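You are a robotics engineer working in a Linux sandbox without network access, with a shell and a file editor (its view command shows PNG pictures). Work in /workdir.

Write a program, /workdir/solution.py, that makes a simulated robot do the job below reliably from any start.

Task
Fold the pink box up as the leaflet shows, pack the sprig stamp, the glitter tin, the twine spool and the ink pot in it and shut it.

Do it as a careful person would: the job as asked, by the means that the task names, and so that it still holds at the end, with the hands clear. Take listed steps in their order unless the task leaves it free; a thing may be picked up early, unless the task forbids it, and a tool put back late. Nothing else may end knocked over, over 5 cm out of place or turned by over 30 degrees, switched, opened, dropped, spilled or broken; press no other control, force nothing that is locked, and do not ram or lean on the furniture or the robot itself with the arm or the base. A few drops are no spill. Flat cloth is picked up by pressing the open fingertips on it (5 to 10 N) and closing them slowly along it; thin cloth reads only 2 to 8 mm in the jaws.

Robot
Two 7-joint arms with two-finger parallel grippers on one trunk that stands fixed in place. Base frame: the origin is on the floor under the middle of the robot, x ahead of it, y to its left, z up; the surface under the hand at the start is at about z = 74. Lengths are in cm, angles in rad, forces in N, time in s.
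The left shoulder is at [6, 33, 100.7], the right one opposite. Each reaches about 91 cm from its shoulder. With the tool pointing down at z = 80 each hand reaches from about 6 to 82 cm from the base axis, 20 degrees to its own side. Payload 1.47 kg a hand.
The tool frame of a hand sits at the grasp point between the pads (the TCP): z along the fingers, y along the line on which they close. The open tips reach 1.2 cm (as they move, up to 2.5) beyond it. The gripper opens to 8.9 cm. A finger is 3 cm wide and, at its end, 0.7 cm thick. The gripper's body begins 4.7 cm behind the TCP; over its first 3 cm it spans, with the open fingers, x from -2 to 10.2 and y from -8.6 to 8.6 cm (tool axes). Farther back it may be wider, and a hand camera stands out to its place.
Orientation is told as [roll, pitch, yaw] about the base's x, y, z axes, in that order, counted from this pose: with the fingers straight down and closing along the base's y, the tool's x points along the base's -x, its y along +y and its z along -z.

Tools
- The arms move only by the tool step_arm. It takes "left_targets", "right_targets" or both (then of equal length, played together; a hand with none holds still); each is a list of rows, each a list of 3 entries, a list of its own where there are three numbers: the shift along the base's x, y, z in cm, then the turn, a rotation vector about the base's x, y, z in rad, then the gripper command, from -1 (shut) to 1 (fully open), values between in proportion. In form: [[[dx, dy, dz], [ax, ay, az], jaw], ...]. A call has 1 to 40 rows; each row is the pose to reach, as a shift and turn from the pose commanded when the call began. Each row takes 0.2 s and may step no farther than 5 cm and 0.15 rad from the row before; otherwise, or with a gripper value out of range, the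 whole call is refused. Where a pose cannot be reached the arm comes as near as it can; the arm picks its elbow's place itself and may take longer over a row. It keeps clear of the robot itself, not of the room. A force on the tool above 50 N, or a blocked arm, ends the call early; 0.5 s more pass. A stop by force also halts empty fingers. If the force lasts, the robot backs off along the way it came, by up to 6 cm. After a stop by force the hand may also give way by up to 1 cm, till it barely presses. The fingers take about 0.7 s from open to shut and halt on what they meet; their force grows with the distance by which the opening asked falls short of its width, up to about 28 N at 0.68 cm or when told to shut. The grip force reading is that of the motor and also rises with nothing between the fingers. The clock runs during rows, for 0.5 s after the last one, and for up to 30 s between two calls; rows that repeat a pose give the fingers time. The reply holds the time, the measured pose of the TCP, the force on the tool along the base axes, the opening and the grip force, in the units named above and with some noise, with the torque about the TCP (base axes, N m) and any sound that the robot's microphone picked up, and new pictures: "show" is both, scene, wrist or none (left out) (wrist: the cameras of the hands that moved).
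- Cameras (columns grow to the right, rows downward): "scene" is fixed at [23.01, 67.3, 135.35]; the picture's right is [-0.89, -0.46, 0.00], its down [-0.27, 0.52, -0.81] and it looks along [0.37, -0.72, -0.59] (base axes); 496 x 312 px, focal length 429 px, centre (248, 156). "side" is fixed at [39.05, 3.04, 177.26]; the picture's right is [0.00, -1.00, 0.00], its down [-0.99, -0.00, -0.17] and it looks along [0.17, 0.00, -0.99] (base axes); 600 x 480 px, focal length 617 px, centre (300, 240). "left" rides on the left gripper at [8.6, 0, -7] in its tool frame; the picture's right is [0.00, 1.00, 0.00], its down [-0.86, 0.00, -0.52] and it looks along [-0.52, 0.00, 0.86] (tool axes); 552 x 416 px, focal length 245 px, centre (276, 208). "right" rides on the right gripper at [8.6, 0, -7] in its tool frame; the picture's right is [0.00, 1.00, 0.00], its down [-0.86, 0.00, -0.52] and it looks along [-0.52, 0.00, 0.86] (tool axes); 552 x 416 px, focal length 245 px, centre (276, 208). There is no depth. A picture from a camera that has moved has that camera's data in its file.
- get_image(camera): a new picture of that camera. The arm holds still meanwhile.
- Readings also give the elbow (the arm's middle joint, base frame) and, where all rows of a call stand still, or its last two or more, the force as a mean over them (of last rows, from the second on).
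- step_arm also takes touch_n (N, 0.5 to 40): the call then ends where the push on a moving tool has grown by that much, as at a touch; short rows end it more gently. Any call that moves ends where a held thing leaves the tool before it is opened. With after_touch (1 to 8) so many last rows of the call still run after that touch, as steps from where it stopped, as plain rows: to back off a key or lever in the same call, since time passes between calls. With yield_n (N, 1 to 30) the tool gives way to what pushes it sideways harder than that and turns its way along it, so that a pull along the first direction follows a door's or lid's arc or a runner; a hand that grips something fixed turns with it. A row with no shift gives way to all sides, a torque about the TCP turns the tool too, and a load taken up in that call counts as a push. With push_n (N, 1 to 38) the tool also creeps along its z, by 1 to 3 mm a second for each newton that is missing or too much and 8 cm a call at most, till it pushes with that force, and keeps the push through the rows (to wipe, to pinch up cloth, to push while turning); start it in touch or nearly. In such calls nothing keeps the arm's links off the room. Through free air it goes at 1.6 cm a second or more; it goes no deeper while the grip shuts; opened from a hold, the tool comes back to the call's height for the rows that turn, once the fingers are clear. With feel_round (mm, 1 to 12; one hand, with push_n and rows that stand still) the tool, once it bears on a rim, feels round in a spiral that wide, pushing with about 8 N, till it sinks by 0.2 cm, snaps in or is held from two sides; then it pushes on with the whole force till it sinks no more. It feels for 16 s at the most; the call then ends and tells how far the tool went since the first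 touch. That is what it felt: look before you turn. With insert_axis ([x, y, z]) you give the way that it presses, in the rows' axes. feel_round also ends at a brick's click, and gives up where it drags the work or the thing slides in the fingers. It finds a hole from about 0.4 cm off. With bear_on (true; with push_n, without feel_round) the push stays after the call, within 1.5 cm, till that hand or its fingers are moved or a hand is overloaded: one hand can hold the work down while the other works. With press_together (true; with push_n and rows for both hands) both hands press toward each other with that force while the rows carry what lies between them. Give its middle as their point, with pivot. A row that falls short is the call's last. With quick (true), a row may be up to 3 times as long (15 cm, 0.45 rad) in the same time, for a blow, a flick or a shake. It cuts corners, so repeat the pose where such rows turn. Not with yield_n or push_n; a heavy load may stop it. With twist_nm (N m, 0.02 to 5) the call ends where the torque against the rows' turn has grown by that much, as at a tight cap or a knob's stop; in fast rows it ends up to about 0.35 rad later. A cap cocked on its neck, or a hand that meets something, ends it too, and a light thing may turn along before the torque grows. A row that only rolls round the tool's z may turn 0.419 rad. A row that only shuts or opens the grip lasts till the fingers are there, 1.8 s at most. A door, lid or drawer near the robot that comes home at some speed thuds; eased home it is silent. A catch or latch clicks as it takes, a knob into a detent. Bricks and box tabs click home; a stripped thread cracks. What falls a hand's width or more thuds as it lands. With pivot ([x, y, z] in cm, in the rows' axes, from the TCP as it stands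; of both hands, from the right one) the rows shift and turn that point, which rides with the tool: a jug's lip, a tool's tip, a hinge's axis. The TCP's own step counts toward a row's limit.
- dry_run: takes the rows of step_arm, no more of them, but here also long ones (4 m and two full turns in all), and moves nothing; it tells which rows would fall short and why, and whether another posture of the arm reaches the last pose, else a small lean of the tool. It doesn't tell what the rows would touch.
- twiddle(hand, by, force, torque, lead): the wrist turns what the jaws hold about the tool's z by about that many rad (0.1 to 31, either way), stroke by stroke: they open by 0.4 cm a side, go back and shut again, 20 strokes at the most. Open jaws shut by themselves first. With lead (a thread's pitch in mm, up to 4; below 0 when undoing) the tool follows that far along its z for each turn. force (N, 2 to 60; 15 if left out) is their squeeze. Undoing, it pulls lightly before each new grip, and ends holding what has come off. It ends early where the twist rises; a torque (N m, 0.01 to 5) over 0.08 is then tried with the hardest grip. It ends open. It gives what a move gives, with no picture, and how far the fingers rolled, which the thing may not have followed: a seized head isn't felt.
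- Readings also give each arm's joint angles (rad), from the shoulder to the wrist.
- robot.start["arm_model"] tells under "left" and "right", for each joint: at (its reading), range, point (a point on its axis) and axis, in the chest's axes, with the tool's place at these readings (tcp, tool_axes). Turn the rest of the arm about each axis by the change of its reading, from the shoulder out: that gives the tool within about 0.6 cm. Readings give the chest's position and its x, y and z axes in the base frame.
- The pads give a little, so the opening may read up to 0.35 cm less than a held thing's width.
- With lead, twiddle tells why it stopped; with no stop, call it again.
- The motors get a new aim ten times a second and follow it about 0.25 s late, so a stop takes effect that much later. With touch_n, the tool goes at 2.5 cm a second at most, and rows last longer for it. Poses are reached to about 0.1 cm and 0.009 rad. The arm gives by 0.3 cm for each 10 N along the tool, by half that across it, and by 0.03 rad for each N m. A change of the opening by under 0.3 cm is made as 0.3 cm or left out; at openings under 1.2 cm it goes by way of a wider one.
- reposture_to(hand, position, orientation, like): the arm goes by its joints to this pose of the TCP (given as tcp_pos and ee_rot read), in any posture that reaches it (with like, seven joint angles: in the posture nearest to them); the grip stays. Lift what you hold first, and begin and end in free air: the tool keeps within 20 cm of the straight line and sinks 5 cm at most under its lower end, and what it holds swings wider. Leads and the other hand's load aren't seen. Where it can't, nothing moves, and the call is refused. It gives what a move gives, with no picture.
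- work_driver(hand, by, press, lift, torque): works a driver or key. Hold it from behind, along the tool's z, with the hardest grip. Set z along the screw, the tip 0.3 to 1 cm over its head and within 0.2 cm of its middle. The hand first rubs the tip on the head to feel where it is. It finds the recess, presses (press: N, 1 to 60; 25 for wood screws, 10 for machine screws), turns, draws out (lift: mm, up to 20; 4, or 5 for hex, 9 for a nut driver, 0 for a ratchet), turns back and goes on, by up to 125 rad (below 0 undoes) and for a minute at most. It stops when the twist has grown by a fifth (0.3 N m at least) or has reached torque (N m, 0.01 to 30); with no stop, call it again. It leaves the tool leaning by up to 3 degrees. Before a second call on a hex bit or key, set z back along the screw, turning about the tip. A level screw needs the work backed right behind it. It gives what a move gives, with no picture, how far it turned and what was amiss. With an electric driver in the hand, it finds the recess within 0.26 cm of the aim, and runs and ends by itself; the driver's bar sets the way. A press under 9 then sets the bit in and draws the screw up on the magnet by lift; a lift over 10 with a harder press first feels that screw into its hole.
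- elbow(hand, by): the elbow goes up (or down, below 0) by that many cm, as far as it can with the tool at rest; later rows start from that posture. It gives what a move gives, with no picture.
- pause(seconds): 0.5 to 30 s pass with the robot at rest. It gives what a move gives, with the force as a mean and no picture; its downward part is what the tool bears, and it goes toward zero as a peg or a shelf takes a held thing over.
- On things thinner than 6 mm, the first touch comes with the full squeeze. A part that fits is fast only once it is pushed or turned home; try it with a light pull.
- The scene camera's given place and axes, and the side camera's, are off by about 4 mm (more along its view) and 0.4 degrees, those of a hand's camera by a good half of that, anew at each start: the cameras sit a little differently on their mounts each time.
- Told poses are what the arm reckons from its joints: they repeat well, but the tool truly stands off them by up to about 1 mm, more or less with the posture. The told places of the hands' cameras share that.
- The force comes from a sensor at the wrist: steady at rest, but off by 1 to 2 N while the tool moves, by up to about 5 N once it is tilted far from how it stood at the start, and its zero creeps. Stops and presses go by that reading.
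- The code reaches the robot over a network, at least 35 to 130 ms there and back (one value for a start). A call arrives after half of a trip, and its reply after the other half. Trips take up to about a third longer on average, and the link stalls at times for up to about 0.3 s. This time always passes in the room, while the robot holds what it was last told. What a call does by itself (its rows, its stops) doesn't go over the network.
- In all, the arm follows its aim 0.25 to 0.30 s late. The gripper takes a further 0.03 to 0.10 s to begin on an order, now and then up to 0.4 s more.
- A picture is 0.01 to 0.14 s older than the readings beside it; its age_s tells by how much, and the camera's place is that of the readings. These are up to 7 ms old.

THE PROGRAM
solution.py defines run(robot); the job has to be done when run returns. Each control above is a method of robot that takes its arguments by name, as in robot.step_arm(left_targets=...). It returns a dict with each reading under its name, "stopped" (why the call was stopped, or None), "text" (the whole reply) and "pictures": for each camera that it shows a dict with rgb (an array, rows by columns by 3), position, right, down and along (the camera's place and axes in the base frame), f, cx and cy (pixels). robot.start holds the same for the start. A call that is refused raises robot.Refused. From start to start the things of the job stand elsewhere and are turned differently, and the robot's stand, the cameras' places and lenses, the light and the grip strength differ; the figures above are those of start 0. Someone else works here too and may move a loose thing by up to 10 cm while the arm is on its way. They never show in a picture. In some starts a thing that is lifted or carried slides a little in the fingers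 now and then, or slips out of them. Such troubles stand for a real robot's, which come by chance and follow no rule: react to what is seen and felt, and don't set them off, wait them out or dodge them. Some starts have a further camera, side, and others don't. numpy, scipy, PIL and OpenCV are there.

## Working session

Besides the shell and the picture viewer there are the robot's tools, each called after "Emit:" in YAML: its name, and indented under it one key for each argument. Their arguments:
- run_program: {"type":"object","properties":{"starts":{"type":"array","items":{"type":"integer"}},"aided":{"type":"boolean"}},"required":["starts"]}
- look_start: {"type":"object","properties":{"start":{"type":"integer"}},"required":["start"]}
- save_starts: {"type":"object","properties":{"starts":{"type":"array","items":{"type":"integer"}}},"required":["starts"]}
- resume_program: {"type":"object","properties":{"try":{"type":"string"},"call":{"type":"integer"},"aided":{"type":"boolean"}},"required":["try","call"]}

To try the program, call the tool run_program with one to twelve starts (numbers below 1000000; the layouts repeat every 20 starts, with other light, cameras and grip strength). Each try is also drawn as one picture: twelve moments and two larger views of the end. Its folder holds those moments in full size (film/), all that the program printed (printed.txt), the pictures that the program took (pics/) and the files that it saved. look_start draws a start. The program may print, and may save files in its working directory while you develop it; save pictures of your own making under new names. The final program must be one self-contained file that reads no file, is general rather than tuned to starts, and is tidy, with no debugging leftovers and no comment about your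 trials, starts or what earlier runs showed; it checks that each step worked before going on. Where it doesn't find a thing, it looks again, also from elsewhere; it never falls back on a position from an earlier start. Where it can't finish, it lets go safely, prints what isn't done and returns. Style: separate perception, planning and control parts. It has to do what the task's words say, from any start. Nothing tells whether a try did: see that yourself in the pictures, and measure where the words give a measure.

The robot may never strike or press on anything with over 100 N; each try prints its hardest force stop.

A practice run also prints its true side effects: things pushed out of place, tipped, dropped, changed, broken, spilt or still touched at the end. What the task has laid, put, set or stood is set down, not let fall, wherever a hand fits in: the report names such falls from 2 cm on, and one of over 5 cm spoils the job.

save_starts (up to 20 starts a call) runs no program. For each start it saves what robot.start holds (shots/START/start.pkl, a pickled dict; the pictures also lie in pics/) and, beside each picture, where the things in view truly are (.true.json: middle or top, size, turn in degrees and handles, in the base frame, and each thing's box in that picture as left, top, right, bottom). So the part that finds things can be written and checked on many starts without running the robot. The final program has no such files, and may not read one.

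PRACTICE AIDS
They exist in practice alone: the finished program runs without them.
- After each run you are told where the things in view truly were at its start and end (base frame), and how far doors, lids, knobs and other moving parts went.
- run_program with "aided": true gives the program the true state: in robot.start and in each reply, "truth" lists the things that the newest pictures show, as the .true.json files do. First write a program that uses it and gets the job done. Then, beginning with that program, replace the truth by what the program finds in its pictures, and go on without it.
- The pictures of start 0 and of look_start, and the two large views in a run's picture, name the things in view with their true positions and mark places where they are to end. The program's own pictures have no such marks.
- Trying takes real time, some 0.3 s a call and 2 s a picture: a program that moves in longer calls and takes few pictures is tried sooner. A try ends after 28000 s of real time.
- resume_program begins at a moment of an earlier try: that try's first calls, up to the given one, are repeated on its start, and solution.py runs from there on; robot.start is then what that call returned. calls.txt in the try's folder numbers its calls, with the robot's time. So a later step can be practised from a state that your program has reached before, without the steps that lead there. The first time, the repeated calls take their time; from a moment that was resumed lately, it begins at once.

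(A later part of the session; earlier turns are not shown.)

```bash
cd /workdir; cat src/d_folding.py src/e_control.py
```

```text
# ======================================================================================
# Planning: the folds
# ======================================================================================

TO_LID, TO_FRONT, TO_ROBOT = (0, 1), (0, -1), (-1, 0)
FRONT_CHAIN = ('front wall', 'wall top', 'inner wall')
WALL_V, WALL_TOP = -7.82, 4.85


def tool(box, tip, lean=0.0, toward=TO_LID, camera=TO_ROBOT, opening=0.0, pad=None, load=None):
    """A hand pose told in the box frame.

    The tool points down and leans `toward` a direction. `tip` is the middle between the finger tips
    or, with `pad`, the pad's edge on the finger whose pad faces that way. `load` is the force that
    the work is expected to put on the tool.
    """
    z = box.axes @ vec(toward[0] * sin(lean), toward[1] * sin(lean), -cos(lean))
    y = unit(np.cross(z, box.axes @ vec(*camera, 0)))
    position = box.to_world(tip) - z * tip_reach(opening)
    if pad is not None:
        position = position + y * np.sign(y @ box.axes @ vec(*pad, 0)) * opening / 2
    return Pose(position, np.stack([np.cross(y, z), y, z], 1), opening,
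                None if load is None else box.axes @ vec(*load))


def dwell(path, rows=2):
    return path + path[-1:] * rows


def pressing(box, spot, level, force, gaps=(3.0, 1.5, 0.7, 0.3, 0.1), **how):
    """Shut fingers land slowly on a spot at a level, and end in a push with the force."""
    level += 0.3 * sin(how.get('lean', 0))
    return ([tool(box, (*spot, level + gap), **how) for gap in gaps]
            + dwell([tool(box, (*spot, level), load=(0, 0, force * share), **how) for share in (0.1, 0.3, 0.6, 1)]))


def easing_off(pose, height):
    """From where a pressing hand truly is: unload first, so that nothing is dragged, then rise."""
    return [pose, pose, shifted(pose, 0.5 * UP), shifted(pose, height * UP)]


def dragging(box, goal, v, toward):
    """One of the two hands that press on the blank and slide it: a finger grips better than the table."""
    def moved_to(stage, path):
        return [pose._replace(position=pose.position + stage.to_world((0, v, 0)) - goal.to_world((0, v, 0)))
                for pose in path]

    landing = pressing(goal, (0, v), CARD, 8, gaps=(9.0, 3.0, 1.5, 0.7, 0.3, 0.1), lean=12, toward=toward)
    return moved_to(box, landing) + dwell([moved_to(stage, landing)[-1] for stage in slide_stages(box, goal)])


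class Leaf:
    """Paths for the pad of one open finger against the free edge of a panel whose crease is on the table."""
    STAND_OFF = 0.6

    def __init__(self, box, hinge, outward, length, camera=TO_ROBOT, opening=OPEN):
        self.box, self.hinge, self.outward = box, vec(*hinge), vec(*outward)
        self.length, self.camera, self.opening = length, camera, opening

    def pad(self, out, z, lean=2.5, press=0.0):
        return tool(self.box, (*(self.hinge + self.outward * out), z), lean, -self.outward, self.camera,
                    self.opening, -self.outward, (0, 0, press))

    def viewpoint(self):
        return self.pad(self.opening / 2 - 3.5, 9.0)

    def beside(self, *heights):
        return [self.pad(self.length + self.STAND_OFF, z) for z in heights]

    def landing(self):
        return self.beside(2.0, 1.0, 0.5, 0.2) + [self.pad(self.length + self.STAND_OFF, 0.03, press=4)] * 3

    def lifting(self, floor, top, squeeze, curl=0.0):
        """The tip slides along the table into the card's edge; the pad's friction then takes it up."""
        radius = self.length - squeeze
        path = dwell([self.pad(out, floor, press=2.5)
                      for out in (self.length + 0.3, self.length + 0.05, self.length - squeeze / 2, radius)], 4)
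        for angle in (1, 3, 8, 14, 20, 27, (27 + top) / 2, top):
            r = radius + (squeeze - 0.2) * min(1, angle / 35) - curl * (angle / 40) ** 2
            path.append(self.pad(r * cos(angle) + 0.1 * sin(angle), floor + r * sin(angle)))
        return dwell(path)

    def against(self, angle, lean=None):
        lean = np.interp(angle, (90, 140), (2.5, 19.5)) if lean is None else lean
        if angle <= 90:
            return self.pad(self.length * cos(angle) + HALF * sin(angle), max(0.3, self.length * sin(angle) - 0.9), lean)
        r = self.length - 1.0
        return self.pad(r * cos(angle) + HALF * sin(angle), HALF + r * sin(angle) - HALF * cos(angle), lean)

    def folding(self, end):
        return dwell(self.beside(3.0, 1.0, 0.4) + [self.against(angle) for angle in [*range(10, int(end), 10), end]])

    def leaving(self, end):
        if end < 110:
            return [self.against(angle) for angle in (80, 65, 50)] + self.beside(3.0, 8.0)
        return ([self.against(angle, 20) for angle in (140, 125, 110, 95)]
                + [self.pad(1.5, self.length + 0.3, 15), self.pad(1.5, 9.0, 10)])


def ear_leaf(box, side, end):
    u, sign, length = (10.9, -1, 5.68) if end == 'front' else (11.95, 1, 5.18)
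    return Leaf(box, (SIDES[side] * u, sign * 7.82), (0, sign), length)


def lid_leaf(box, name):
    if name == 'flap':
        return Leaf(box, (0, 27.97), TO_LID, 3.7, TO_ROBOT, 4.0)
    s = SIDES[name.split()[0]]
    return Leaf(box, (s * 8.2, 23.8), (s, 0), 3.7, TO_LID, 5.0)


class Side:
    """A side is raised by pushing on the outer edge of its upright front ear."""

    def __init__(self, box, name):
        self.box, self.s = box, SIDES[name]
        self.start = box[name + ' side'] if box[name + ' side'] > 30 else 0.0
        self.along = 4.7 if self.start and name == 'far' else 3.2

    def at(self, angle, out=4.35, along=None, push=0.0):
        radial, normal = vec(self.s * cos(angle), 0, sin(angle)), vec(-self.s * sin(angle), 0, cos(angle))
        tip = vec(self.s * 8.65, WALL_V, HALF) + radial * out + normal * (along or self.along)
        return tool(self.box, tip, 12, TO_LID, TO_LID, OPEN, (-self.s, 0), radial * push)

    def viewpoint(self):
        return shifted(self.at(self.start, 5.1 + self.start / 40), 4.5 * UP)

    def raising(self):
        start, force = self.start, 3.0 if self.start else 5.0
        approach = [self.at(start, 6.0), self.at(start, 5.0)] if start else [self.at(0, 5.1), self.at(0, 4.6)]
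        return dwell([self.viewpoint()] + approach + [
            self.at(angle, 4.25, push=force * min(1, 0.2 + (angle - start) / 40))
            for angle in [start, start + 4, *np.arange(start + 10, 88, 10), 90, 91]])

    def leaving(self):
        return [self.at(angle) for angle in (85, 75, 65, 55, 48)] + [self.at(48, 5.5), self.at(60, 8.0)]


def on_back_ears(box, roll, z, force=0.0):
    """Open fingers over the two back ears: the near one is on its ear, the far one is rolled up."""
    return tool(box, (-5.15 + 0.7 * cos(roll), 7.82, z + 0.7 * sin(roll)), roll, (1, 0), TO_LID, OPEN, (1, 0),
                (0, 0, force))


def taking_near_side(box):
    stages = [(6, 0), (5, 0), (4.4, 0), (4.0, 0), (3.8, 0), (3.6, 3), (3.6, 6), (3.6, 6), (3.4, 10), (3.3, 10)]
    return dwell([on_back_ears(box, 12, z, force) for z, force in stages])


def taking_both_sides(box):
    stages = [(8, 10), (5, 10), (3, 10), (2, 12), (1, 15), (0, 20)]
    return dwell([on_back_ears(box, roll, 3.2, force) for roll, force in stages])


def finger_depth(lean, facing, corners):
    """How far the finger's (sideways, upward) corners stand out from its tip against a face's normal."""
    sideways, upward = vec(cos(lean), sin(lean)), vec(-sin(lean), cos(lean))
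    return max(-(a * sideways + b * upward) @ facing for a, b in corners)


ONE_FINGER = ((0, 0), (0.7, 0), (1.37, 0.85))
SHUT_FINGERS = ONE_FINGER + tuple((-a, b) for a, b in ONE_FINGER)


class FrontWall:
    """Paths in the (v, z) plane that roll the front wall, the wall top and the inner wall in."""

    def __init__(self, box):
        self.box = box
        self.leaf = Leaf(box, (0, -8.15), TO_FRONT, 9.5)

    @staticmethod
    def on_inner_wall(angles, along, lean=0.0, corners=None):
        """A point of the inner wall or, with a finger's corners, the tip that touches its outer face there."""
        turned = np.cumsum(angles)
        point = vec(-8.15, HALF) + vec(4.5, 0.68, along) @ np.stack([-cos(turned), sin(turned)], 1)
        facing = vec(-sin(turned[2]), -cos(turned[2]))
        return point + facing * (HALF + finger_depth(lean, facing, corners)) if corners else point

    def viewpoint(self):
        return tool(self.box, (0, -14.0, 12.0), opening=OPEN)

    def coaxing(self, angles):
        """The pad, just under the free edge, bends the three creases until the front wall keeps a slope."""
        path = []
        for angle in angles:
            turned = 2.4 * angle
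            v, z = self.on_inner_wall((angle, 0.8 * angle, 0.6 * angle), 4.3 if turned <= 90 else 3.3)
            out = -8.15 - v + HALF * sin(turned) - 0.3 * max(0, 1 - turned / 90)
            path.append(self.leaf.pad(out, max(0.3, z - (turned <= 90))))
        return path

    def coaxing_up(self):
        return dwell([self.leaf.pad(10.3, z) for z in (5.0, 1.0, 0.4)]
                     + self.coaxing((0, 3, 6, 10, 14, 18, 22, 26, 30, 35, 40)))

    def coaxing_off(self):
        return self.coaxing((30, 22)) + [self.leaf.pad(10.3, 4.5), self.leaf.pad(11.5, 9.0)]

    def shut_on(self, angles):
        turned = sum(angles)
        lean = np.interp(turned, (150, 200, 240), (15, 12, 0))
        if turned < 70:
            v, z = self.on_inner_wall(angles, 4.3) + (-0.85 - HALF * sin(turned), -2.0)
        else:
            v, z = self.on_inner_wall(angles, np.interp(turned, (90, 180, 270), (2.7, 3.1, 3.9)), lean, SHUT_FINGERS)
        return tool(self.box, (0, v, max(z, 0.25)), lean)

    def rolling(self):
        """Shut fingers push the chain over and down into the tray, which sets its three creases."""
        stages = [(22, 4, 1), (28, 6, 2), (35, 9, 5), (42, 12, 8), (58, 15, 10), (65, 15, 10), (75, 16, 10),
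                  (85, 16, 10), (91, 18, 11), (91, 30, 12), (91, 42, 12), (91, 54, 12), (91, 66, 13), (91, 78, 13),
                  (91, 90, 14), (91, 91, 25), (91, 91, 36), (91, 91, 48), (91, 91, 58), (91, 91, 68), (91, 91, 74),
                  (91, 91, 78), (91, 91, 82)]
        return dwell([tool(self.box, (0, -20.5, z), 15) for z in (9, 9, 9, 9, 2.5)] + list(map(self.shut_on, stages)))

    def rolling_off(self):
        return [self.shut_on((91, 91, 78)), tool(self.box, (0, -4, 2)), tool(self.box, (0, -4, 8), 10),
                tool(self.box, (0, -10, 11), 10)]

    def _inner_pad(self, point, lean, opening):
        return tool(self.box, (0, *point), lean, TO_LID, TO_ROBOT, opening, TO_FRONT)

    def pinching(self):
        """The outer finger stands the front wall up; the inner one then draws the inner wall down to it."""
        def pushing(angle, opening=6.2):
            point = vec(-8.15, HALF) + 3.3 * vec(-cos(angle), sin(angle)) - HALF * vec(sin(angle), cos(angle))
            return self._inner_pad(point + opening * vec(cos(25), sin(25)), 25, opening)

        path = [shifted(pushing(35), 8 * UP)] * 3 + dwell([pushing(angle) for angle in (35, 45, 55, 65, 75, 85, 90)])
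        path += [pushing(90, opening) for opening in (5.6, 5.0, 4.4, 4.4)]
        for angle in (50, 56, 62, 62, 68, 74, 79, 79, 79):
            lean = min(25, 0.33 * (166 - 2 * angle))
            point = self.on_inner_wall((90, angle, angle), np.interp(angle, (50, 80), (3.1, 3.2)), lean, ONE_FINGER)
            path.append(self._inner_pad(point, lean, (point[0] + 8.3) / cos(lean)))
        for opening in (2.0, 1.6, 1.25, 0.6):
            path += [self._inner_pad((max(opening, 1) - 8.3, 1.6), 0, max(opening, 1))._replace(opening=opening)] * 4
        return path


def on_front_wall(box, opening, z=1.8, rock=0.0):
    """Fingers astride the finished front wall, with the tray rocked about its back crease."""
    dv, dz = WALL_V - 8.17, z - HALF
    tip = (0, 8.17 + dv * cos(rock) + dz * sin(rock), HALF - dv * sin(rock) + dz * cos(rock))
    return tool(box, tip, rock, TO_FRONT, opening=1.0)._replace(opening=opening)


def wedge(box, tip, lean=45.0, load=None):
    """The open hand leans in from beyond the lid; the tip is that of its lower finger."""
    return tool(box, tip, lean, TO_FRONT, TO_ROBOT, OPEN, TO_FRONT, load)


def prying(box, name):
    """For a wing or the flap: the way under it while the lid floats, the way up and the way out."""
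    if name == 'flap':
        def at(out, z, lean=45):
            return wedge(box, (0, 27.97 + out, z), lean)

        return ([at(6, 8), at(6, 2), at(6, 0.8), at(2.3, 0.8)],
                [at(2.6 * cos(a) + HALF, 2.6 * sin(a), lean) for a, lean in ((35, 45), (45, 42), (55, 38), (65, 35))],
                [at(2.6, 1.2, 35), at(4.5, 1.2, 35), at(4.5, 6, 35)])

    def at(out, z, v=24.3):
        return wedge(box, (SIDES[name.split()[0]] * (9.75 + out), v, z))

    return ([at(2.5, 8, 29), at(2.5, 2, 29), at(2.5, 0.8, 29), at(2.5, 0.8)],
            [at(3.1 * cos(a) + HALF, 3.1 * sin(a) - 1.4) for a in (50, 58, 66)],
            [at(2.8, 0.9), at(4.3, 1.2), at(4.3, 6, 28)])


def on_lid(back, lid, along, off=HALF):
    """The (v, z) of a point that lies off the lid's outer face, for angles of the back wall and the lid."""
    turned = back + lid
    return (vec(8.17, HALF) + 4.5 * vec(cos(back), sin(back)) + along * vec(cos(turned), sin(turned))
            + off * vec(sin(turned), -cos(turned)))


def under_lid(box, back, along=13.6):
    return wedge(box, (0, *on_lid(back, 0, along)))


class Closing:
    """Poses that shut the box. `slope` is the lid's angle above the level, once the back wall stands."""

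    def __init__(self, box):
        self.box = box

    def guard(self, v, z, force=0.0):
        """The front hand on or before the front wall, leaning clear of the lid."""
        return tool(self.box, (0, v, z), 42, load=(0, 0, force))

    def behind_lid(self, back, lid, along=13.5, lean=55):
        """The upper finger's outer face on the lid."""
        facing = vec(-sin(back + lid), -cos(back + lid))
        point = on_lid(back, lid, along, HALF + finger_depth(lean, facing, ONE_FINGER))
        return wedge(self.box, (0, *(point + OPEN * vec(cos(lean), -sin(lean)))), lean)

    def cap(self, slope, gap=0.0, force=0.0):
        """The lower finger behind the back wall, the upper one on the lid."""
        corner = on_lid(90, 0, 0, 0)
        tip = vec(corner[0] + HALF + gap, 3.3)
        rise = (corner - tip) @ vec(sin(slope), cos(slope)) - 0.1
        return wedge(self.box, (0, *tip), slope + np.degrees(np.arcsin(rise / OPEN)), (0, force, 0))

    def on_flap(self, slope, flap, along=None, lean=25, force=0.0):
        """Shut fingers on the flap's outer face, and always above the front wall."""
        crease, turned = on_lid(88, 92 - slope, 15.3, 0), 180 - slope + flap
        direction = vec(cos(turned), sin(turned))
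        along = min(along or np.interp(flap, (45, 99), (3.5, 2.8)), (5.75 - crease[1]) / min(direction[1], -0.01))
        tip = crease + along * direction + HALF * vec(sin(turned), -cos(turned)) - 0.7 * vec(cos(lean), sin(lean))
        return tool(self.box, (0, *tip), lean, load=(0, -force, 0))


SLOTS = {'sprig stamp': (3.5, 2.9), 'glitter tin': (-3.7, 2.9), 'ink pot': (3.6, -2.8), 'twine spool': (-3.6, -2.8)}


def in_tray(box, item):
    u, v, _ = box.to_box(item.position)
    return abs(u) < 8.5 and abs(v) < 8.0


def free_slot(box, item, others):
    """The item's own slot or, where another item lies there, the roomiest one."""
    def room(slot):
        return min([np.linalg.norm(box.to_box(other.position)[:2] - slot) for other in others] + [5.0])

    return max([SLOTS[item.name], *SLOTS.values()], key=room)


def packing_place(box, room):
    """Far enough from the table's edge that items can be carried round the lid over the table."""
    square = work_place(box, room)
    return square.having({'x': max(square['x'], min(room.edge + 20, room.leaflet.origin[0] - 13))})


# ======================================================================================
# Control
# ======================================================================================

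class Setback(Exception):
    """A step did not go as planned; it may be tried again."""


class Arms:
    """Moves the hands along paths of absolute poses and keeps the readings."""
    JOINT_STIFFNESS = vec(1250, 1200, 750, 810)

    def __init__(self, robot):
        self.robot = robot
        self.model = robot.start['arm_model']
        self.readings = robot.start
        self.sounds = ''
        self.aim = {hand: self.pose(hand) for hand in HANDS}

    def pose(self, hand):
        rotation = Rotation.from_euler('xyz', self.readings[hand + '_ee_rot']).as_matrix() @ TOOL_DOWN
        opening = float(np.clip(self.readings[hand + '_opening'], 0, OPEN))
        return Pose(vec(*self.readings[hand + '_tcp_pos']), rotation, opening)

    def force(self, hand):
        return vec(*self.readings[hand + '_wrist_force'])

    def shoulder(self, hand):
        return vec(*self.readings['chest position']) + self.model[hand]['point'][0]

    def give(self, hand):
        """How far the tool yields for each newton on it, from the springiness of the first four joints."""
        model, matrix, shift, joints = self.model[hand], np.eye(3), np.zeros(3), []
        for point, axis, zero, angle in zip(model['point'], model['axis'], model['at'],
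                                            self.readings[hand + '_joint angles']):
            point, axis = matrix @ point + shift, unit(matrix @ axis)
            joints.append((point, axis))
            turn = spin(axis * (angle - zero))
            matrix, shift = turn @ matrix, turn @ (shift - point) + point
        tcp = matrix @ model['tcp'] + shift
        jacobian = np.array([np.cross(axis, tcp - point) for point, axis in joints[:4]]).T
        return jacobian * (0.01 / self.JOINT_STIFFNESS) @ jacobian.T + 0.025 * np.eye(3)

    def strain(self, hand):
        """The force on the tool as told by how far it stands off its aim; it has no drift."""
        return np.linalg.solve(self.give(hand), self.pose(hand).position - self.aim[hand].position)

    def _note(self, reply):
        self.readings = reply
        self.sounds += ' '.join(re.findall(r'heard:.*', reply['text']))

    def _rows(self, paths):
        """Paths of equal length in steps that are allowed; an expected load is met by aiming into it."""
        rows, last = {hand: [] for hand in paths}, {hand: self.aim[hand] for hand in paths}
        give = {hand: self.give(hand) for hand in paths}
        for index in range(max(map(len, paths.values()))):
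            goals = {hand: path[min(index, len(path) - 1)] for hand, path in paths.items()}
            goals = {hand: goal if goal.load is None else shifted(goal, -give[hand] @ goal.load)
                     for hand, goal in goals.items()}
            turns = {hand: turn_between(last[hand].rotation, goals[hand].rotation) for hand in paths}
            shifts = {hand: goals[hand].position - last[hand].position for hand in paths}
            count = 1 + int(max(max(np.linalg.norm(shifts[hand]) / 4.5, np.linalg.norm(turns[hand]) / 0.145)
                                for hand in paths))
            for hand in paths:
                rows[hand] += [Pose(last[hand].position + shifts[hand] * t, spin(turns[hand] * t) @ last[hand].rotation,
                                    goals[hand].opening) for t in np.arange(1, count + 1) / count]
            last = goals
        return rows

    def _targets(self, rows):
        return {hand + '_targets': [[(pose.position - self.aim[hand].position).tolist(),
                                     turn_between(self.aim[hand].rotation, pose.rotation).tolist(),
                                     float(np.clip(pose.opening / 4.445 - 1, -1, 1))] for pose in poses]
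                for hand, poses in rows.items()}

    def move_both(self, paths, touch=None, holding=False):
        """Plays the paths together. Returns whether they ended at a touch, where one is asked for."""
        rows = self._rows(paths)
        for _ in range(40):
            part = {hand: poses[:40] for hand, poses in rows.items()}
            self._note(self.robot.step_arm(**self._targets(part), **({'touch_n': touch} if touch else {})))
            reason, before = self.readings['stopped'], dict(self.aim)
            if not reason:
                self.aim.update({hand: poses[-1] for hand, poses in part.items()})
                rows = {hand: poses[40:] for hand, poses in rows.items()}
                if not any(rows.values()):
                    return False
                continue
            for hand in HANDS:
                opening = part[hand][-1].opening if hand in part else before[hand].opening
                self.aim[hand] = self.pose(hand)._replace(opening=opening)
            if touch and 'as much as was asked' in reason:
                return True
            if holding or 'left the tool' not in reason:
                raise Setback(reason)
            done = int(re.search(r'row (\d+)', reason).group(1))
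            rows = self._rows({hand: rows[hand][done - 1:] if hand in rows else [before[hand]] for hand in HANDS})
        raise Setback('the move was stopped again and again')

    def move(self, hand, path, **options):
        return self.move_both({hand: path}, **options)

    def glide(self, paths, holding=False):
        """A move through free air: the hands have to arrive, and their aim is trued to the readings."""
        self.move_both({hand: path + path[-1:] for hand, path in paths.items()}, holding=holding)
        for hand in paths:
            pose, aim = self.pose(hand), self.aim[hand]
            off = np.linalg.norm(pose.position - aim.position)
            twisted = np.linalg.norm(turn_between(aim.rotation, pose.rotation))
            if off > 0.15 or twisted > 0.015:
                self.aim[hand] = pose._replace(opening=aim.opening)
            if off > 2.0 or twisted > 0.25:
                raise Setback(f'the {hand} hand fell short by {off:.1f} cm and {twisted:.2f} rad')

    def reaches(self, hand, path):
        """Whether the arm can follow a path from where it is."""
        coarse = path[:-1][::1 + len(path) // 36] + path[-1:]
        return 'short' not in self.robot.dry_run(**self._targets({hand: coarse}))['text']

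    def wait(self, seconds):
        self._note(self.robot.pause(seconds=seconds))


class Eyes:
    """Takes pictures and turns them into views."""

    def __init__(self, robot, arms):
        self.robot, self.arms = robot, arms
        self.cameras = {name: Camera() for name in robot.start['pictures']}

    def view(self, name):
        picture = self.robot.get_image(camera=name)['pictures'][name]
        return View(picture, self.cameras[name], self.arms.pose(name) if name in HANDS else None,
                    [self.arms.pose(hand) for hand in HANDS if hand != name])
```

```bash
cd /workdir; cat src/f_bench.py src/g_items.py dev/harness.py dev/build.sh dev/lg.sh
```

```text
class Bench:
    """What is known about the table, and the moves and looks that all steps share."""
    SEARCH_POSES = [(52, 36, 34, 15, 0), (44, 16, 34, 0, -8), (56, 22, 30, 35, -10)]

    def __init__(self, robot):
        self.arms = Arms(robot)
        self.eyes = Eyes(robot, self.arms)
        self.room = None
        self.box = Box({'x': 0.0, 'y': 0.0, 'yaw': 90.0})
        self.items = []
        self.packed = False

    @property
    def front_hand(self):
        return 'right' if sin(self.box['yaw']) > 0 else 'left'

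    @property
    def lid_hand(self):
        return 'left' if sin(self.box['yaw']) > 0 else 'right'

    def obstacles(self, without=None):
        return Obstacles(self.room, self.box, [item for item in self.items if item is not without])

    def travel(self, hand, goal):
        self.arms.glide({hand: travel_path(hand, self.arms.aim[hand], goal, self.obstacles())})

    def rest(self, *hands):
        paths = {}
        for hand in hands:
            start, goal = self.arms.aim[hand], rest_pose(hand)
            if np.linalg.norm(start.position - goal.position) > 1:
                paths[hand] = (travel_path(hand, start, goal, self.obstacles()) if self.room
                               else through(hand, [start, at_height(start, 32), goal]))
        if paths:
            self.arms.glide(paths)

    def overviews(self):
        """Yields a growing list of views: from the resting hands, then from elsewhere."""
        self.rest(*HANDS)
        views = [self.eyes.view(hand) for hand in HANDS]
        yield views
        for x, y, height, yaw, pitch in self.SEARCH_POSES:
            for hand, s in HANDS.items():
                goal = Pose(vec(x, s * y, TABLE_Z + height), orientation(s * yaw, pitch), OPEN)
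                self.arms.glide({hand: between(hand, self.arms.aim[hand], goal)})
                views = views + [self.eyes.view(hand)]
                self.rest(hand)
            yield views
        yield views + [self.eyes.view(name) for name in self.eyes.cameras if name not in HANDS]

    def survey(self, *choices):
        """Finds the table, the box and the items afresh. Each list of choices names creases to measure."""
        spreads = {'x': 2.0, 'y': 2.0, 'yaw': 6.0, **{name: 12.0 for options in choices for name in options[0]}}
        missing = 'the table or the leaflet'
        for views in self.overviews():
            self.room = self.room or find_room(views)
            if not self.room:
                continue
            finder, missing = BoxFinder(views, self.room), 'the box'
            box = finder.by_area(self.box, spreads, choices)
            if finder.agreement(box) < 0.85:
                box = max(box, finder.by_area(finder.anywhere(self.box), spreads, choices), key=finder.agreement)
            fit = finder.by_edges(box, box, spreads)
            if fit.agreement < 0.75:
                continue
            self.box, missing = Box(fit.box.values), 'an item'
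            if self.packed:
                return
            self.items = find_items(views, self.room)
            if len(self.items) == len(ITEMS):
                return
        raise Setback(missing + ' is not to be seen')

    def look(self, hand, *choices, drift=0.5):
        """Trues the box's place by a hand's camera, and measures the creases that the choices name."""
        creases = [name for options in choices for name in options[0]]
        spreads = {'x': drift, 'y': drift, 'yaw': 3 * drift, **dict.fromkeys(creases, 10.0)}
        finder = BoxFinder([self.eyes.view(hand)], self.room)
        rough = finder.by_area(self.box, spreads, choices)
        fit = finder.by_edges(rough, self.box.having({name: rough[name] for name in creases}), spreads)
        if fit.agreement < 0.75 or np.linalg.norm(fit.box.origin - self.box.origin) > 2.5:
            raise Setback('the box is not where it was')
        self.box = fit.box
        return fit

    def expect(self, creases):
        self.box = self.box.having(creases)

    def let_up(self, hand, height=6.0):
        self.arms.move(hand, easing_off(self.arms.pose(hand)._replace(opening=self.arms.aim[hand].opening), height))

    def calibrate(self):
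        """Finds how the hand cameras sit on their mounts, from views of the flat blank from several sides."""
        views = []
        for hand, s in HANDS.items():
            for x, y, height, yaw, pitch in ((-6, 10, 20, 0, 15), (-2, 2, 16, 90, 20), (-8, 8, 14, 170, 12)):
                goal = Pose(vec(self.box['x'] + x, s * y, TABLE_Z + height), orientation(s * yaw, pitch), OPEN)
                self.travel(hand, goal)
                views.append(self.eyes.view(hand))
            self.rest(hand)
        finder, cameras = BoxFinder(views, self.room), [self.eyes.cameras[hand] for hand in HANDS]
        fit = finder.by_edges(self.box, self.box, {'x': 1.0, 'y': 1.0, 'yaw': 3.0}, cameras)
        if min(BoxFinder([view], self.room).agreement(fit.box) for view in views) < 0.85:
            for camera in cameras:
                camera.mount = np.zeros(6)
            raise Setback('the views of the blank disagree')
        self.box = fit.box


class Carrier:
    """Picks the items up and sets them down."""
    CARRY_HEIGHT, OVER_WALL = 2.9, 5.6

    def __init__(self, bench):
        self.bench, self.arms = bench, bench.arms
        self.held = None

    def hand_for(self, item):
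        return 'left' if item.position[1] > 0 else 'right'

    def choose_grasp(self, hand, item):
        bench = self.bench
        obstacles = bench.obstacles(without=item)
        for grasp in grasp_choices(hand, item, self.arms.shoulder(hand), obstacles)[:40]:
            way = travel_path(hand, self.arms.aim[hand], grasp_pose(grasp, item.position, 2.4, 6), obstacles)
            if self.arms.reaches(hand, way + [grasp_pose(grasp, item.position + vec(1, 0, 0), 2.4)]):
                return grasp
        raise Setback(f'no grasp reaches the {item.name}')

    def pick(self, hand, item):
        """Takes an item after a last look from above it. Returns it as then seen, and the grasp."""
        bench, arms = self.bench, self.arms
        grasp = self.choose_grasp(hand, item)
        bench.travel(hand, grasp_pose(grasp, item.position, OPEN, 6))
        seen = [other for other in find_items([bench.eyes.view(hand)], bench.room)
                if np.linalg.norm(other.position - item.position) < 2.5]
        if not seen:
            raise Setback(f'the {item.name} is not where it was')
        bench.items = [other for other in bench.items if other is not item]
        if not ITEMS[item.name].round:
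            grasp = grasp._replace(yaw=grasp.yaw + wrap(seen[0].yaw - item.yaw, 90))
        item = item._replace(position=seen[0].position, yaw=seen[0].yaw)
        arms.glide({hand: [grasp_pose(grasp, item.position, 2.4, height) for height in (6, 6, 4, 2.8)]})
        if arms.move(hand, [grasp_pose(grasp, item.position, 2.4)], touch=8):
            raise Setback(f'the fingers met something at the {item.name}')
        arms.move(hand, [grasp_pose(grasp, item.position, slack) for slack in (1.2, 0.4, -1.2, -1.2, -1.2)])
        if abs(arms.pose(hand).opening - grasp.width + 0.15) > 0.7:
            arms.move(hand, [grasp_pose(grasp, item.position, 2.4)] * 3)
            raise Setback(f'the fingers did not close on the {item.name}')
        self.held = hand
        self.carry(hand, [grasp_pose(grasp, item.position, -1.2, height) for height in (0.8, self.CARRY_HEIGHT)])
        return item, grasp

    def carry(self, hand, path):
        width = self.arms.pose(hand).opening
        self.arms.glide({hand: path}, holding=True)
        if self.arms.pose(hand).opening < width - 0.8:
            raise Setback('the item has slipped out')

    def set_down(self, hand, grasp, place, slack):
        """Lowers the held item until it bears on what is under it, and lets go."""
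        arms = self.arms
        arms.move(hand, [grasp_pose(grasp, place, -1.2, -0.3)], touch=3, holding=True)
        height = arms.pose(hand).position[2] - grasp_pose(grasp, place).position[2]
        if height > 1.5:
            self.carry(hand, [grasp_pose(grasp, place, -1.2, height + 1)])
            raise Setback('the item met something on its way down')
        height = max(height, 0.0)
        arms.move(hand, [grasp_pose(grasp, place, slack, height)] * 3)
        self.held = None
        arms.glide({hand: [grasp_pose(grasp, place, slack, height + up) for up in (1.5, 4, 7)]})

    def park(self, hand, item, grasp, goal):
        """Sets the held item down at a free place that is out of the work's way."""
        bench = self.bench
        for place in parking_places(hand, item, bench.items, bench.room, bench.box, goal)[:60:4]:
            for turn in (0, 30, 60, -30):
                turned = grasp._replace(yaw=grasp.yaw + turn * HANDS[hand])
                down = grasp_pose(turned, place, 2.0)
                way = carry_path(hand, self.arms.aim[hand], grasp_pose(turned, place, -1.2, self.CARRY_HEIGHT),
                                 bench.obstacles())
                if bench.obstacles().clearance([down]) > 1 and self.arms.reaches(hand, way + [down]):
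                    self.carry(hand, way)
                    self.set_down(hand, turned, place, 2.0)
                    bench.items.append(item._replace(position=place, yaw=item.yaw + turn * HANDS[hand]))
                    return
        raise Setback(f'there is no free place for the {item.name}')

    def clear_for(self, goal):
        """Parks the items that lie where the box is to go or the hands have to work."""
        bench = self.bench
        for item in sorted(bench.items, key=lambda each: -abs(each.position[1])):
            if room_to_spare(item.position, bench.box, goal) < ITEMS[item.name].length / 2 + 0.5:
                hand = self.hand_for(item)
                bench.rest(*(other for other in HANDS if other != hand))
                self.park(hand, *self.pick(hand, item), goal)

    def stow(self, hand, item, grasp):
        """Takes the held item low to the tray's side, then over the wall to its slot."""
        bench = self.bench
        front = hand == bench.front_hand
        bench.look(bench.lid_hand if front else bench.front_hand, sweep('back wall', 88, 24), drift=1.0)
        box = bench.box
        u, v = free_slot(box, item, bench.items)
        grasp = grasp._replace(yaw=box['yaw'] + 180 * front)
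        gate = box.to_world((u, -14, 0) if front else (-16, min(v, 0), 0))
        self.carry(hand, carry_path(hand, self.arms.aim[hand], grasp_pose(grasp, gate, -1.2, self.CARRY_HEIGHT),
                                    bench.obstacles()))
        bench.look(bench.lid_hand if front else bench.front_hand, drift=0.3)
        slot = bench.box.to_world((u, v, CARD))
        self.carry(hand, through(hand, [self.arms.aim[hand], grasp_pose(grasp, gate, -1.2, self.OVER_WALL),
                                        grasp_pose(grasp, slot, -1.2, self.OVER_WALL - CARD)]))
        self.set_down(hand, grasp, slot, 0.9)

    def pack(self):
        """Packs items until all four are seen in the tray. One that needs a tilted hand is fetched first."""
        bench = self.bench
        for _ in range(3 * len(ITEMS)):
            bench.survey(sweep('back wall', 88, 24))
            loose = [item for item in bench.items if not in_tray(bench.box, item)]
            if not loose:
                bench.packed = True
                return
            item = min(loose, key=lambda each: np.linalg.norm(each.position - bench.box.origin))
            hand = self.hand_for(item)
            item, grasp = self.pick(hand, item)
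            if grasp.tilt:
                self.park(hand, item, grasp, bench.box)
            else:
                self.stow(hand, item, grasp)
        raise Setback('the items do not stay in the tray')

    def let_go(self):
        """Sets a held item down on whatever is under it."""
        hand, self.held = self.held, None
        if hand and self.arms.pose(hand).opening > 2.5:
            pose = self.arms.aim[hand]
            self.arms.move(hand, [shifted(pose, UP * (TABLE_Z + 2.2 - pose.position[2]))], touch=3)
            self.arms.move(hand, [self.arms.aim[hand]._replace(opening=self.arms.pose(hand).opening + 1)] * 3)


# ---------------- development harness (not part of the final program) ----------------
import pickle, os, json, traceback, time
np.set_printoptions(precision=2, suppress=True, linewidth=200)
_log = open('log.txt', 'a'); _print = print
def print(*a, **k):
    _print(*a, **k, file=_log, flush=True)
    if DEV.get('loud') or not str(a[0]).startswith(('  ', '==')): _print(*a, **k)
class Spy:
    def __init__(s, r, n0=0):
        s.r = r; s.start = dict(r.start); s.Refused = r.Refused; s.n = n0; s.truth = {}; s.fresh = {}; s.k = 0; s.t = 0; s.tries = 0
        if 'arm_model' not in s.start: s.start['arm_model'] = pickle.load(open('/workdir/shots/1/start.pkl', 'rb'))['arm_model']; s.start['pictures'] = dict.fromkeys(('left', 'right', 'scene'))
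        for t in r.start.get('truth') or []: s.truth[t['name']] = t
    def __getattr__(s, name):
        if name.startswith('__') or name == 'r': raise AttributeError(name)
        f = getattr(s.r, name)
        def call(**k):
            rep = f(**k); s.n += 1; s.t = rep.get('time_s', s.t)
            if name == 'get_image':
                for t in rep.get('truth') or []: s.truth[t['name']] = t; s.fresh[t['name']] = t
                s.pic = rep['pictures'][k['camera']]
            ex = ' | '.join(l for l in rep['text'].split('\n') if not l.startswith(('time_s', 'left_', 'right_', 'chest', 'truth', 'left joints', 'right joints')) and 'as much as was asked' not in l)
            if name == 'dry_run':
                if DEV.get('dry'): print('   dry:', ex[:260])
            elif name != 'get_image' and ex.strip(): print(f'   [{s.n}] {ex[:260]}')
            return rep
        return call
def short(n): return n.replace('near ', 'N').replace('far ', 'F').replace('front ear', 'fe').replace('back ear', 'be').replace(' ', '_')
def true_angles(spy, box):
    out = {}
    for n, t in spy.fresh.items():
        if 'now' in t and n.startswith('pink box'):
            k = n[9:].replace('lid wing', 'wing').replace('lid flap', 'flap')
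            if k.split()[0] in ('left', 'right'): k = ('far ' if box.to_box(t['pivot'])[0] > 0 else 'near ') + k.split(' ', 1)[1]
            out[k] = t['now']
    return out
def compare(spy, box, names=()):
    t = spy.truth.get('pink box'); s = ''
    if t and 'pink box' in spy.fresh: s = f"err uv {box.to_box(t['centre'])[:2] * -1} yaw {wrap(box['yaw'] - 90 - t['yaw']):.1f}"
    A = true_angles(spy, box)
    s += ' ' + ' '.join(f"{short(n)}={box[n]:.0f}/" + (f'{A[n]:.0f}' if n in A else '?') for n in PANELS if n in names or (n in A and abs(A[n] - box[n]) > 6))
    return s
def install(spy):
    def keep(box, k0):
        for k in range(k0 + 1, spy.k + 1): pickle.dump((box.values, box.handed), open(f'f{k:03d}.pkl', 'wb'))
    oview, olook, osurvey, ocal, opick = Eyes.view, Bench.look, Bench.survey, Bench.calibrate, Carrier.pick
    def view(self, name):
        v = oview(self, name); spy.k += 1
        if DEV.get('keep', True):
            with open(f'v{spy.k:03d}.pkl', 'wb') as f: pickle.dump(dict(name=name, pic={**spy.pic, 'rgb': np.asarray(spy.pic['rgb'], np.uint8)}, rd={k: x for k, x in self.arms.readings.items() if k not in ('pictures', 'text', 'truth')}, truth=dict(spy.fresh), n=spy.n, **state(spy.job)), f)
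        return v
    def look(self, hands, *a, **k):
        creases = [n for o in a for n in o[0]]
        spy.fresh = {}; k0 = spy.k
        try: fit = olook(self, hands, *a, **k)
        except Setback as e: print(f'  look v{spy.k} FAILED', e, compare(spy, self.box, creases or ())); raise
        print(f'  look v{spy.k} c{spy.n} {"F" if hands == self.front_hand else "L"} ag {fit.agreement:.2f} sd {max(fit.spread["x"], fit.spread["y"]):.2f}', compare(spy, self.box, creases or ()), *(f'±{fit.spread[n]:.0f}' for n in creases or ()))
        keep(self.box, k0); return fit
    def survey(self, *a, **k):
        creases = [n for o in a for n in o[0]]
        spy.fresh = {}; k0 = spy.k; r = osurvey(self, *a, **k); keep(self.box, k0)
        def e(i):
            t = spy.truth.get(i.name); return f'{i.name.split()[1][:3]}{i.position[:2].round()}' + (f'e{np.linalg.norm(i.position[:2] - t["centre"][:2]):.1f}' if t else '') + f'/{i.score:.2f}'
        print(f'  survey v{spy.k} box {self.box.origin[:2].round(1)} {self.box["yaw"]:.1f}', compare(spy, self.box, creases or ()), *(map(e, self.items) if spy.step in (0, 5) else ())); return r
    def calibrate(self):
        spy.fresh = {}; k0 = spy.k; ocal(self); keep(self.box, k0); print(f'  calib v{spy.k}', compare(spy, self.box), *(self.eyes.cameras[h].mount for h in HANDS), 'edge %.1f ends %.0f %.0f' % self.room[:3], self.room.leaflet.origin[:2])
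    def pick(self, hand, item, *a, **k):
        i, g = opick(self, hand, item, *a, **k); t = spy.truth.get(i.name)
        print(f'  pick v{spy.k} {hand} {i.name} {i.position[:2]} yaw {g.yaw:.0f} tilt {g.tilt:.0f} w {self.arms.pose(hand).opening:.2f}', t and i.position[:2] - t['centre'][:2]); return i, g
    Eyes.view, Bench.look, Bench.survey, Bench.calibrate, Carrier.pick = view, look, survey, calibrate, pick
def state(job):
    b = job.bench
    return dict(room=b.room and (b.room[:3], b.room.leaflet.origin, b.room.leaflet.axes), box=(b.box.values, b.box.handed), items=[tuple(i) for i in b.items],
                cams={n: (c.mount, c.white) for n, c in b.eyes.cameras.items()}, packed=b.packed, sounds=b.arms.sounds, aim={h: tuple(p) for h, p in b.arms.aim.items()})
def restore(job, S):
    b = job.bench
    if S['room']:
        lf = Leaflet(0, 0, 0); lf.origin, lf.axes = S['room'][1:]; b.room = Room(*S['room'][0], lf)
    b.box = Box(*S['box']); b.items = [Item(*i) for i in S['items']]
    for n, (m, w) in S['cams'].items(): c = b.eyes.cameras.setdefault(n, Camera()); c.mount, c.white = m, w
    b.packed = S['packed']; b.arms.sounds = S['sounds']; b.arms.aim = {h: Pose(*p) for h, p in S['aim'].items()}
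def run(robot):
    S = DEV.get('state') and pickle.load(open(DEV['state'], 'rb'))
    spy = Spy(robot, S['n'] if S else 0); job = spy.job = Job(spy); install(spy); steps = Job.steps
    if S: restore(job, S)
    first = S['index'] if S else 0
    def wrapped(self):
        def wrap_step(i, title, f):
            def g():
                if not os.path.exists(f's{i}.pkl'):
                    job.bench.arms.wait(0.5); pickle.dump(dict(index=i, n=spy.n, **state(job)), open(f's{i}.pkl', 'wb'))
                spy.tries += 1
                if i > DEV.get('last', 99) or spy.tries > i - first + 1 + DEV.get('retries', 99): raise SystemExit
                spy.step = i; print(f'== {i} {title} (call {spy.n}, t {spy.t:.0f})'); return f()
            return g
        return [(t, wrap_step(i, t, f), *rest) for i, (t, f, *rest) in enumerate(steps(self))][first:]
    Job.steps = wrapped
    try: job.run()
    except SystemExit: pass
    except Exception: print(traceback.format_exc()[-900:])
    print(f'end call {spy.n} t {spy.t:.0f} views {spy.k}')
#!/bin/bash
# build.sh final | build.sh "dict(state=..., last=..)"
cd /workdir
cat src/*.py > solution.py
if [ "$1" != final ]; then echo -e "\nDEV = ${1:-dict()}" >> solution.py; cat dev/harness.py >> solution.py; fi
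python3 -m py_compile solution.py && wc -l solution.py
#!/bin/bash
# lg.sh [run] : logs of a run (default last)
cd /workdir; r=${1:-$(ls runs | tail -1 | cut -c1-3)}; for d in runs/${r}_*; do echo "#### $d"; cut -c1-${2:-210} $d/log.txt; done
```

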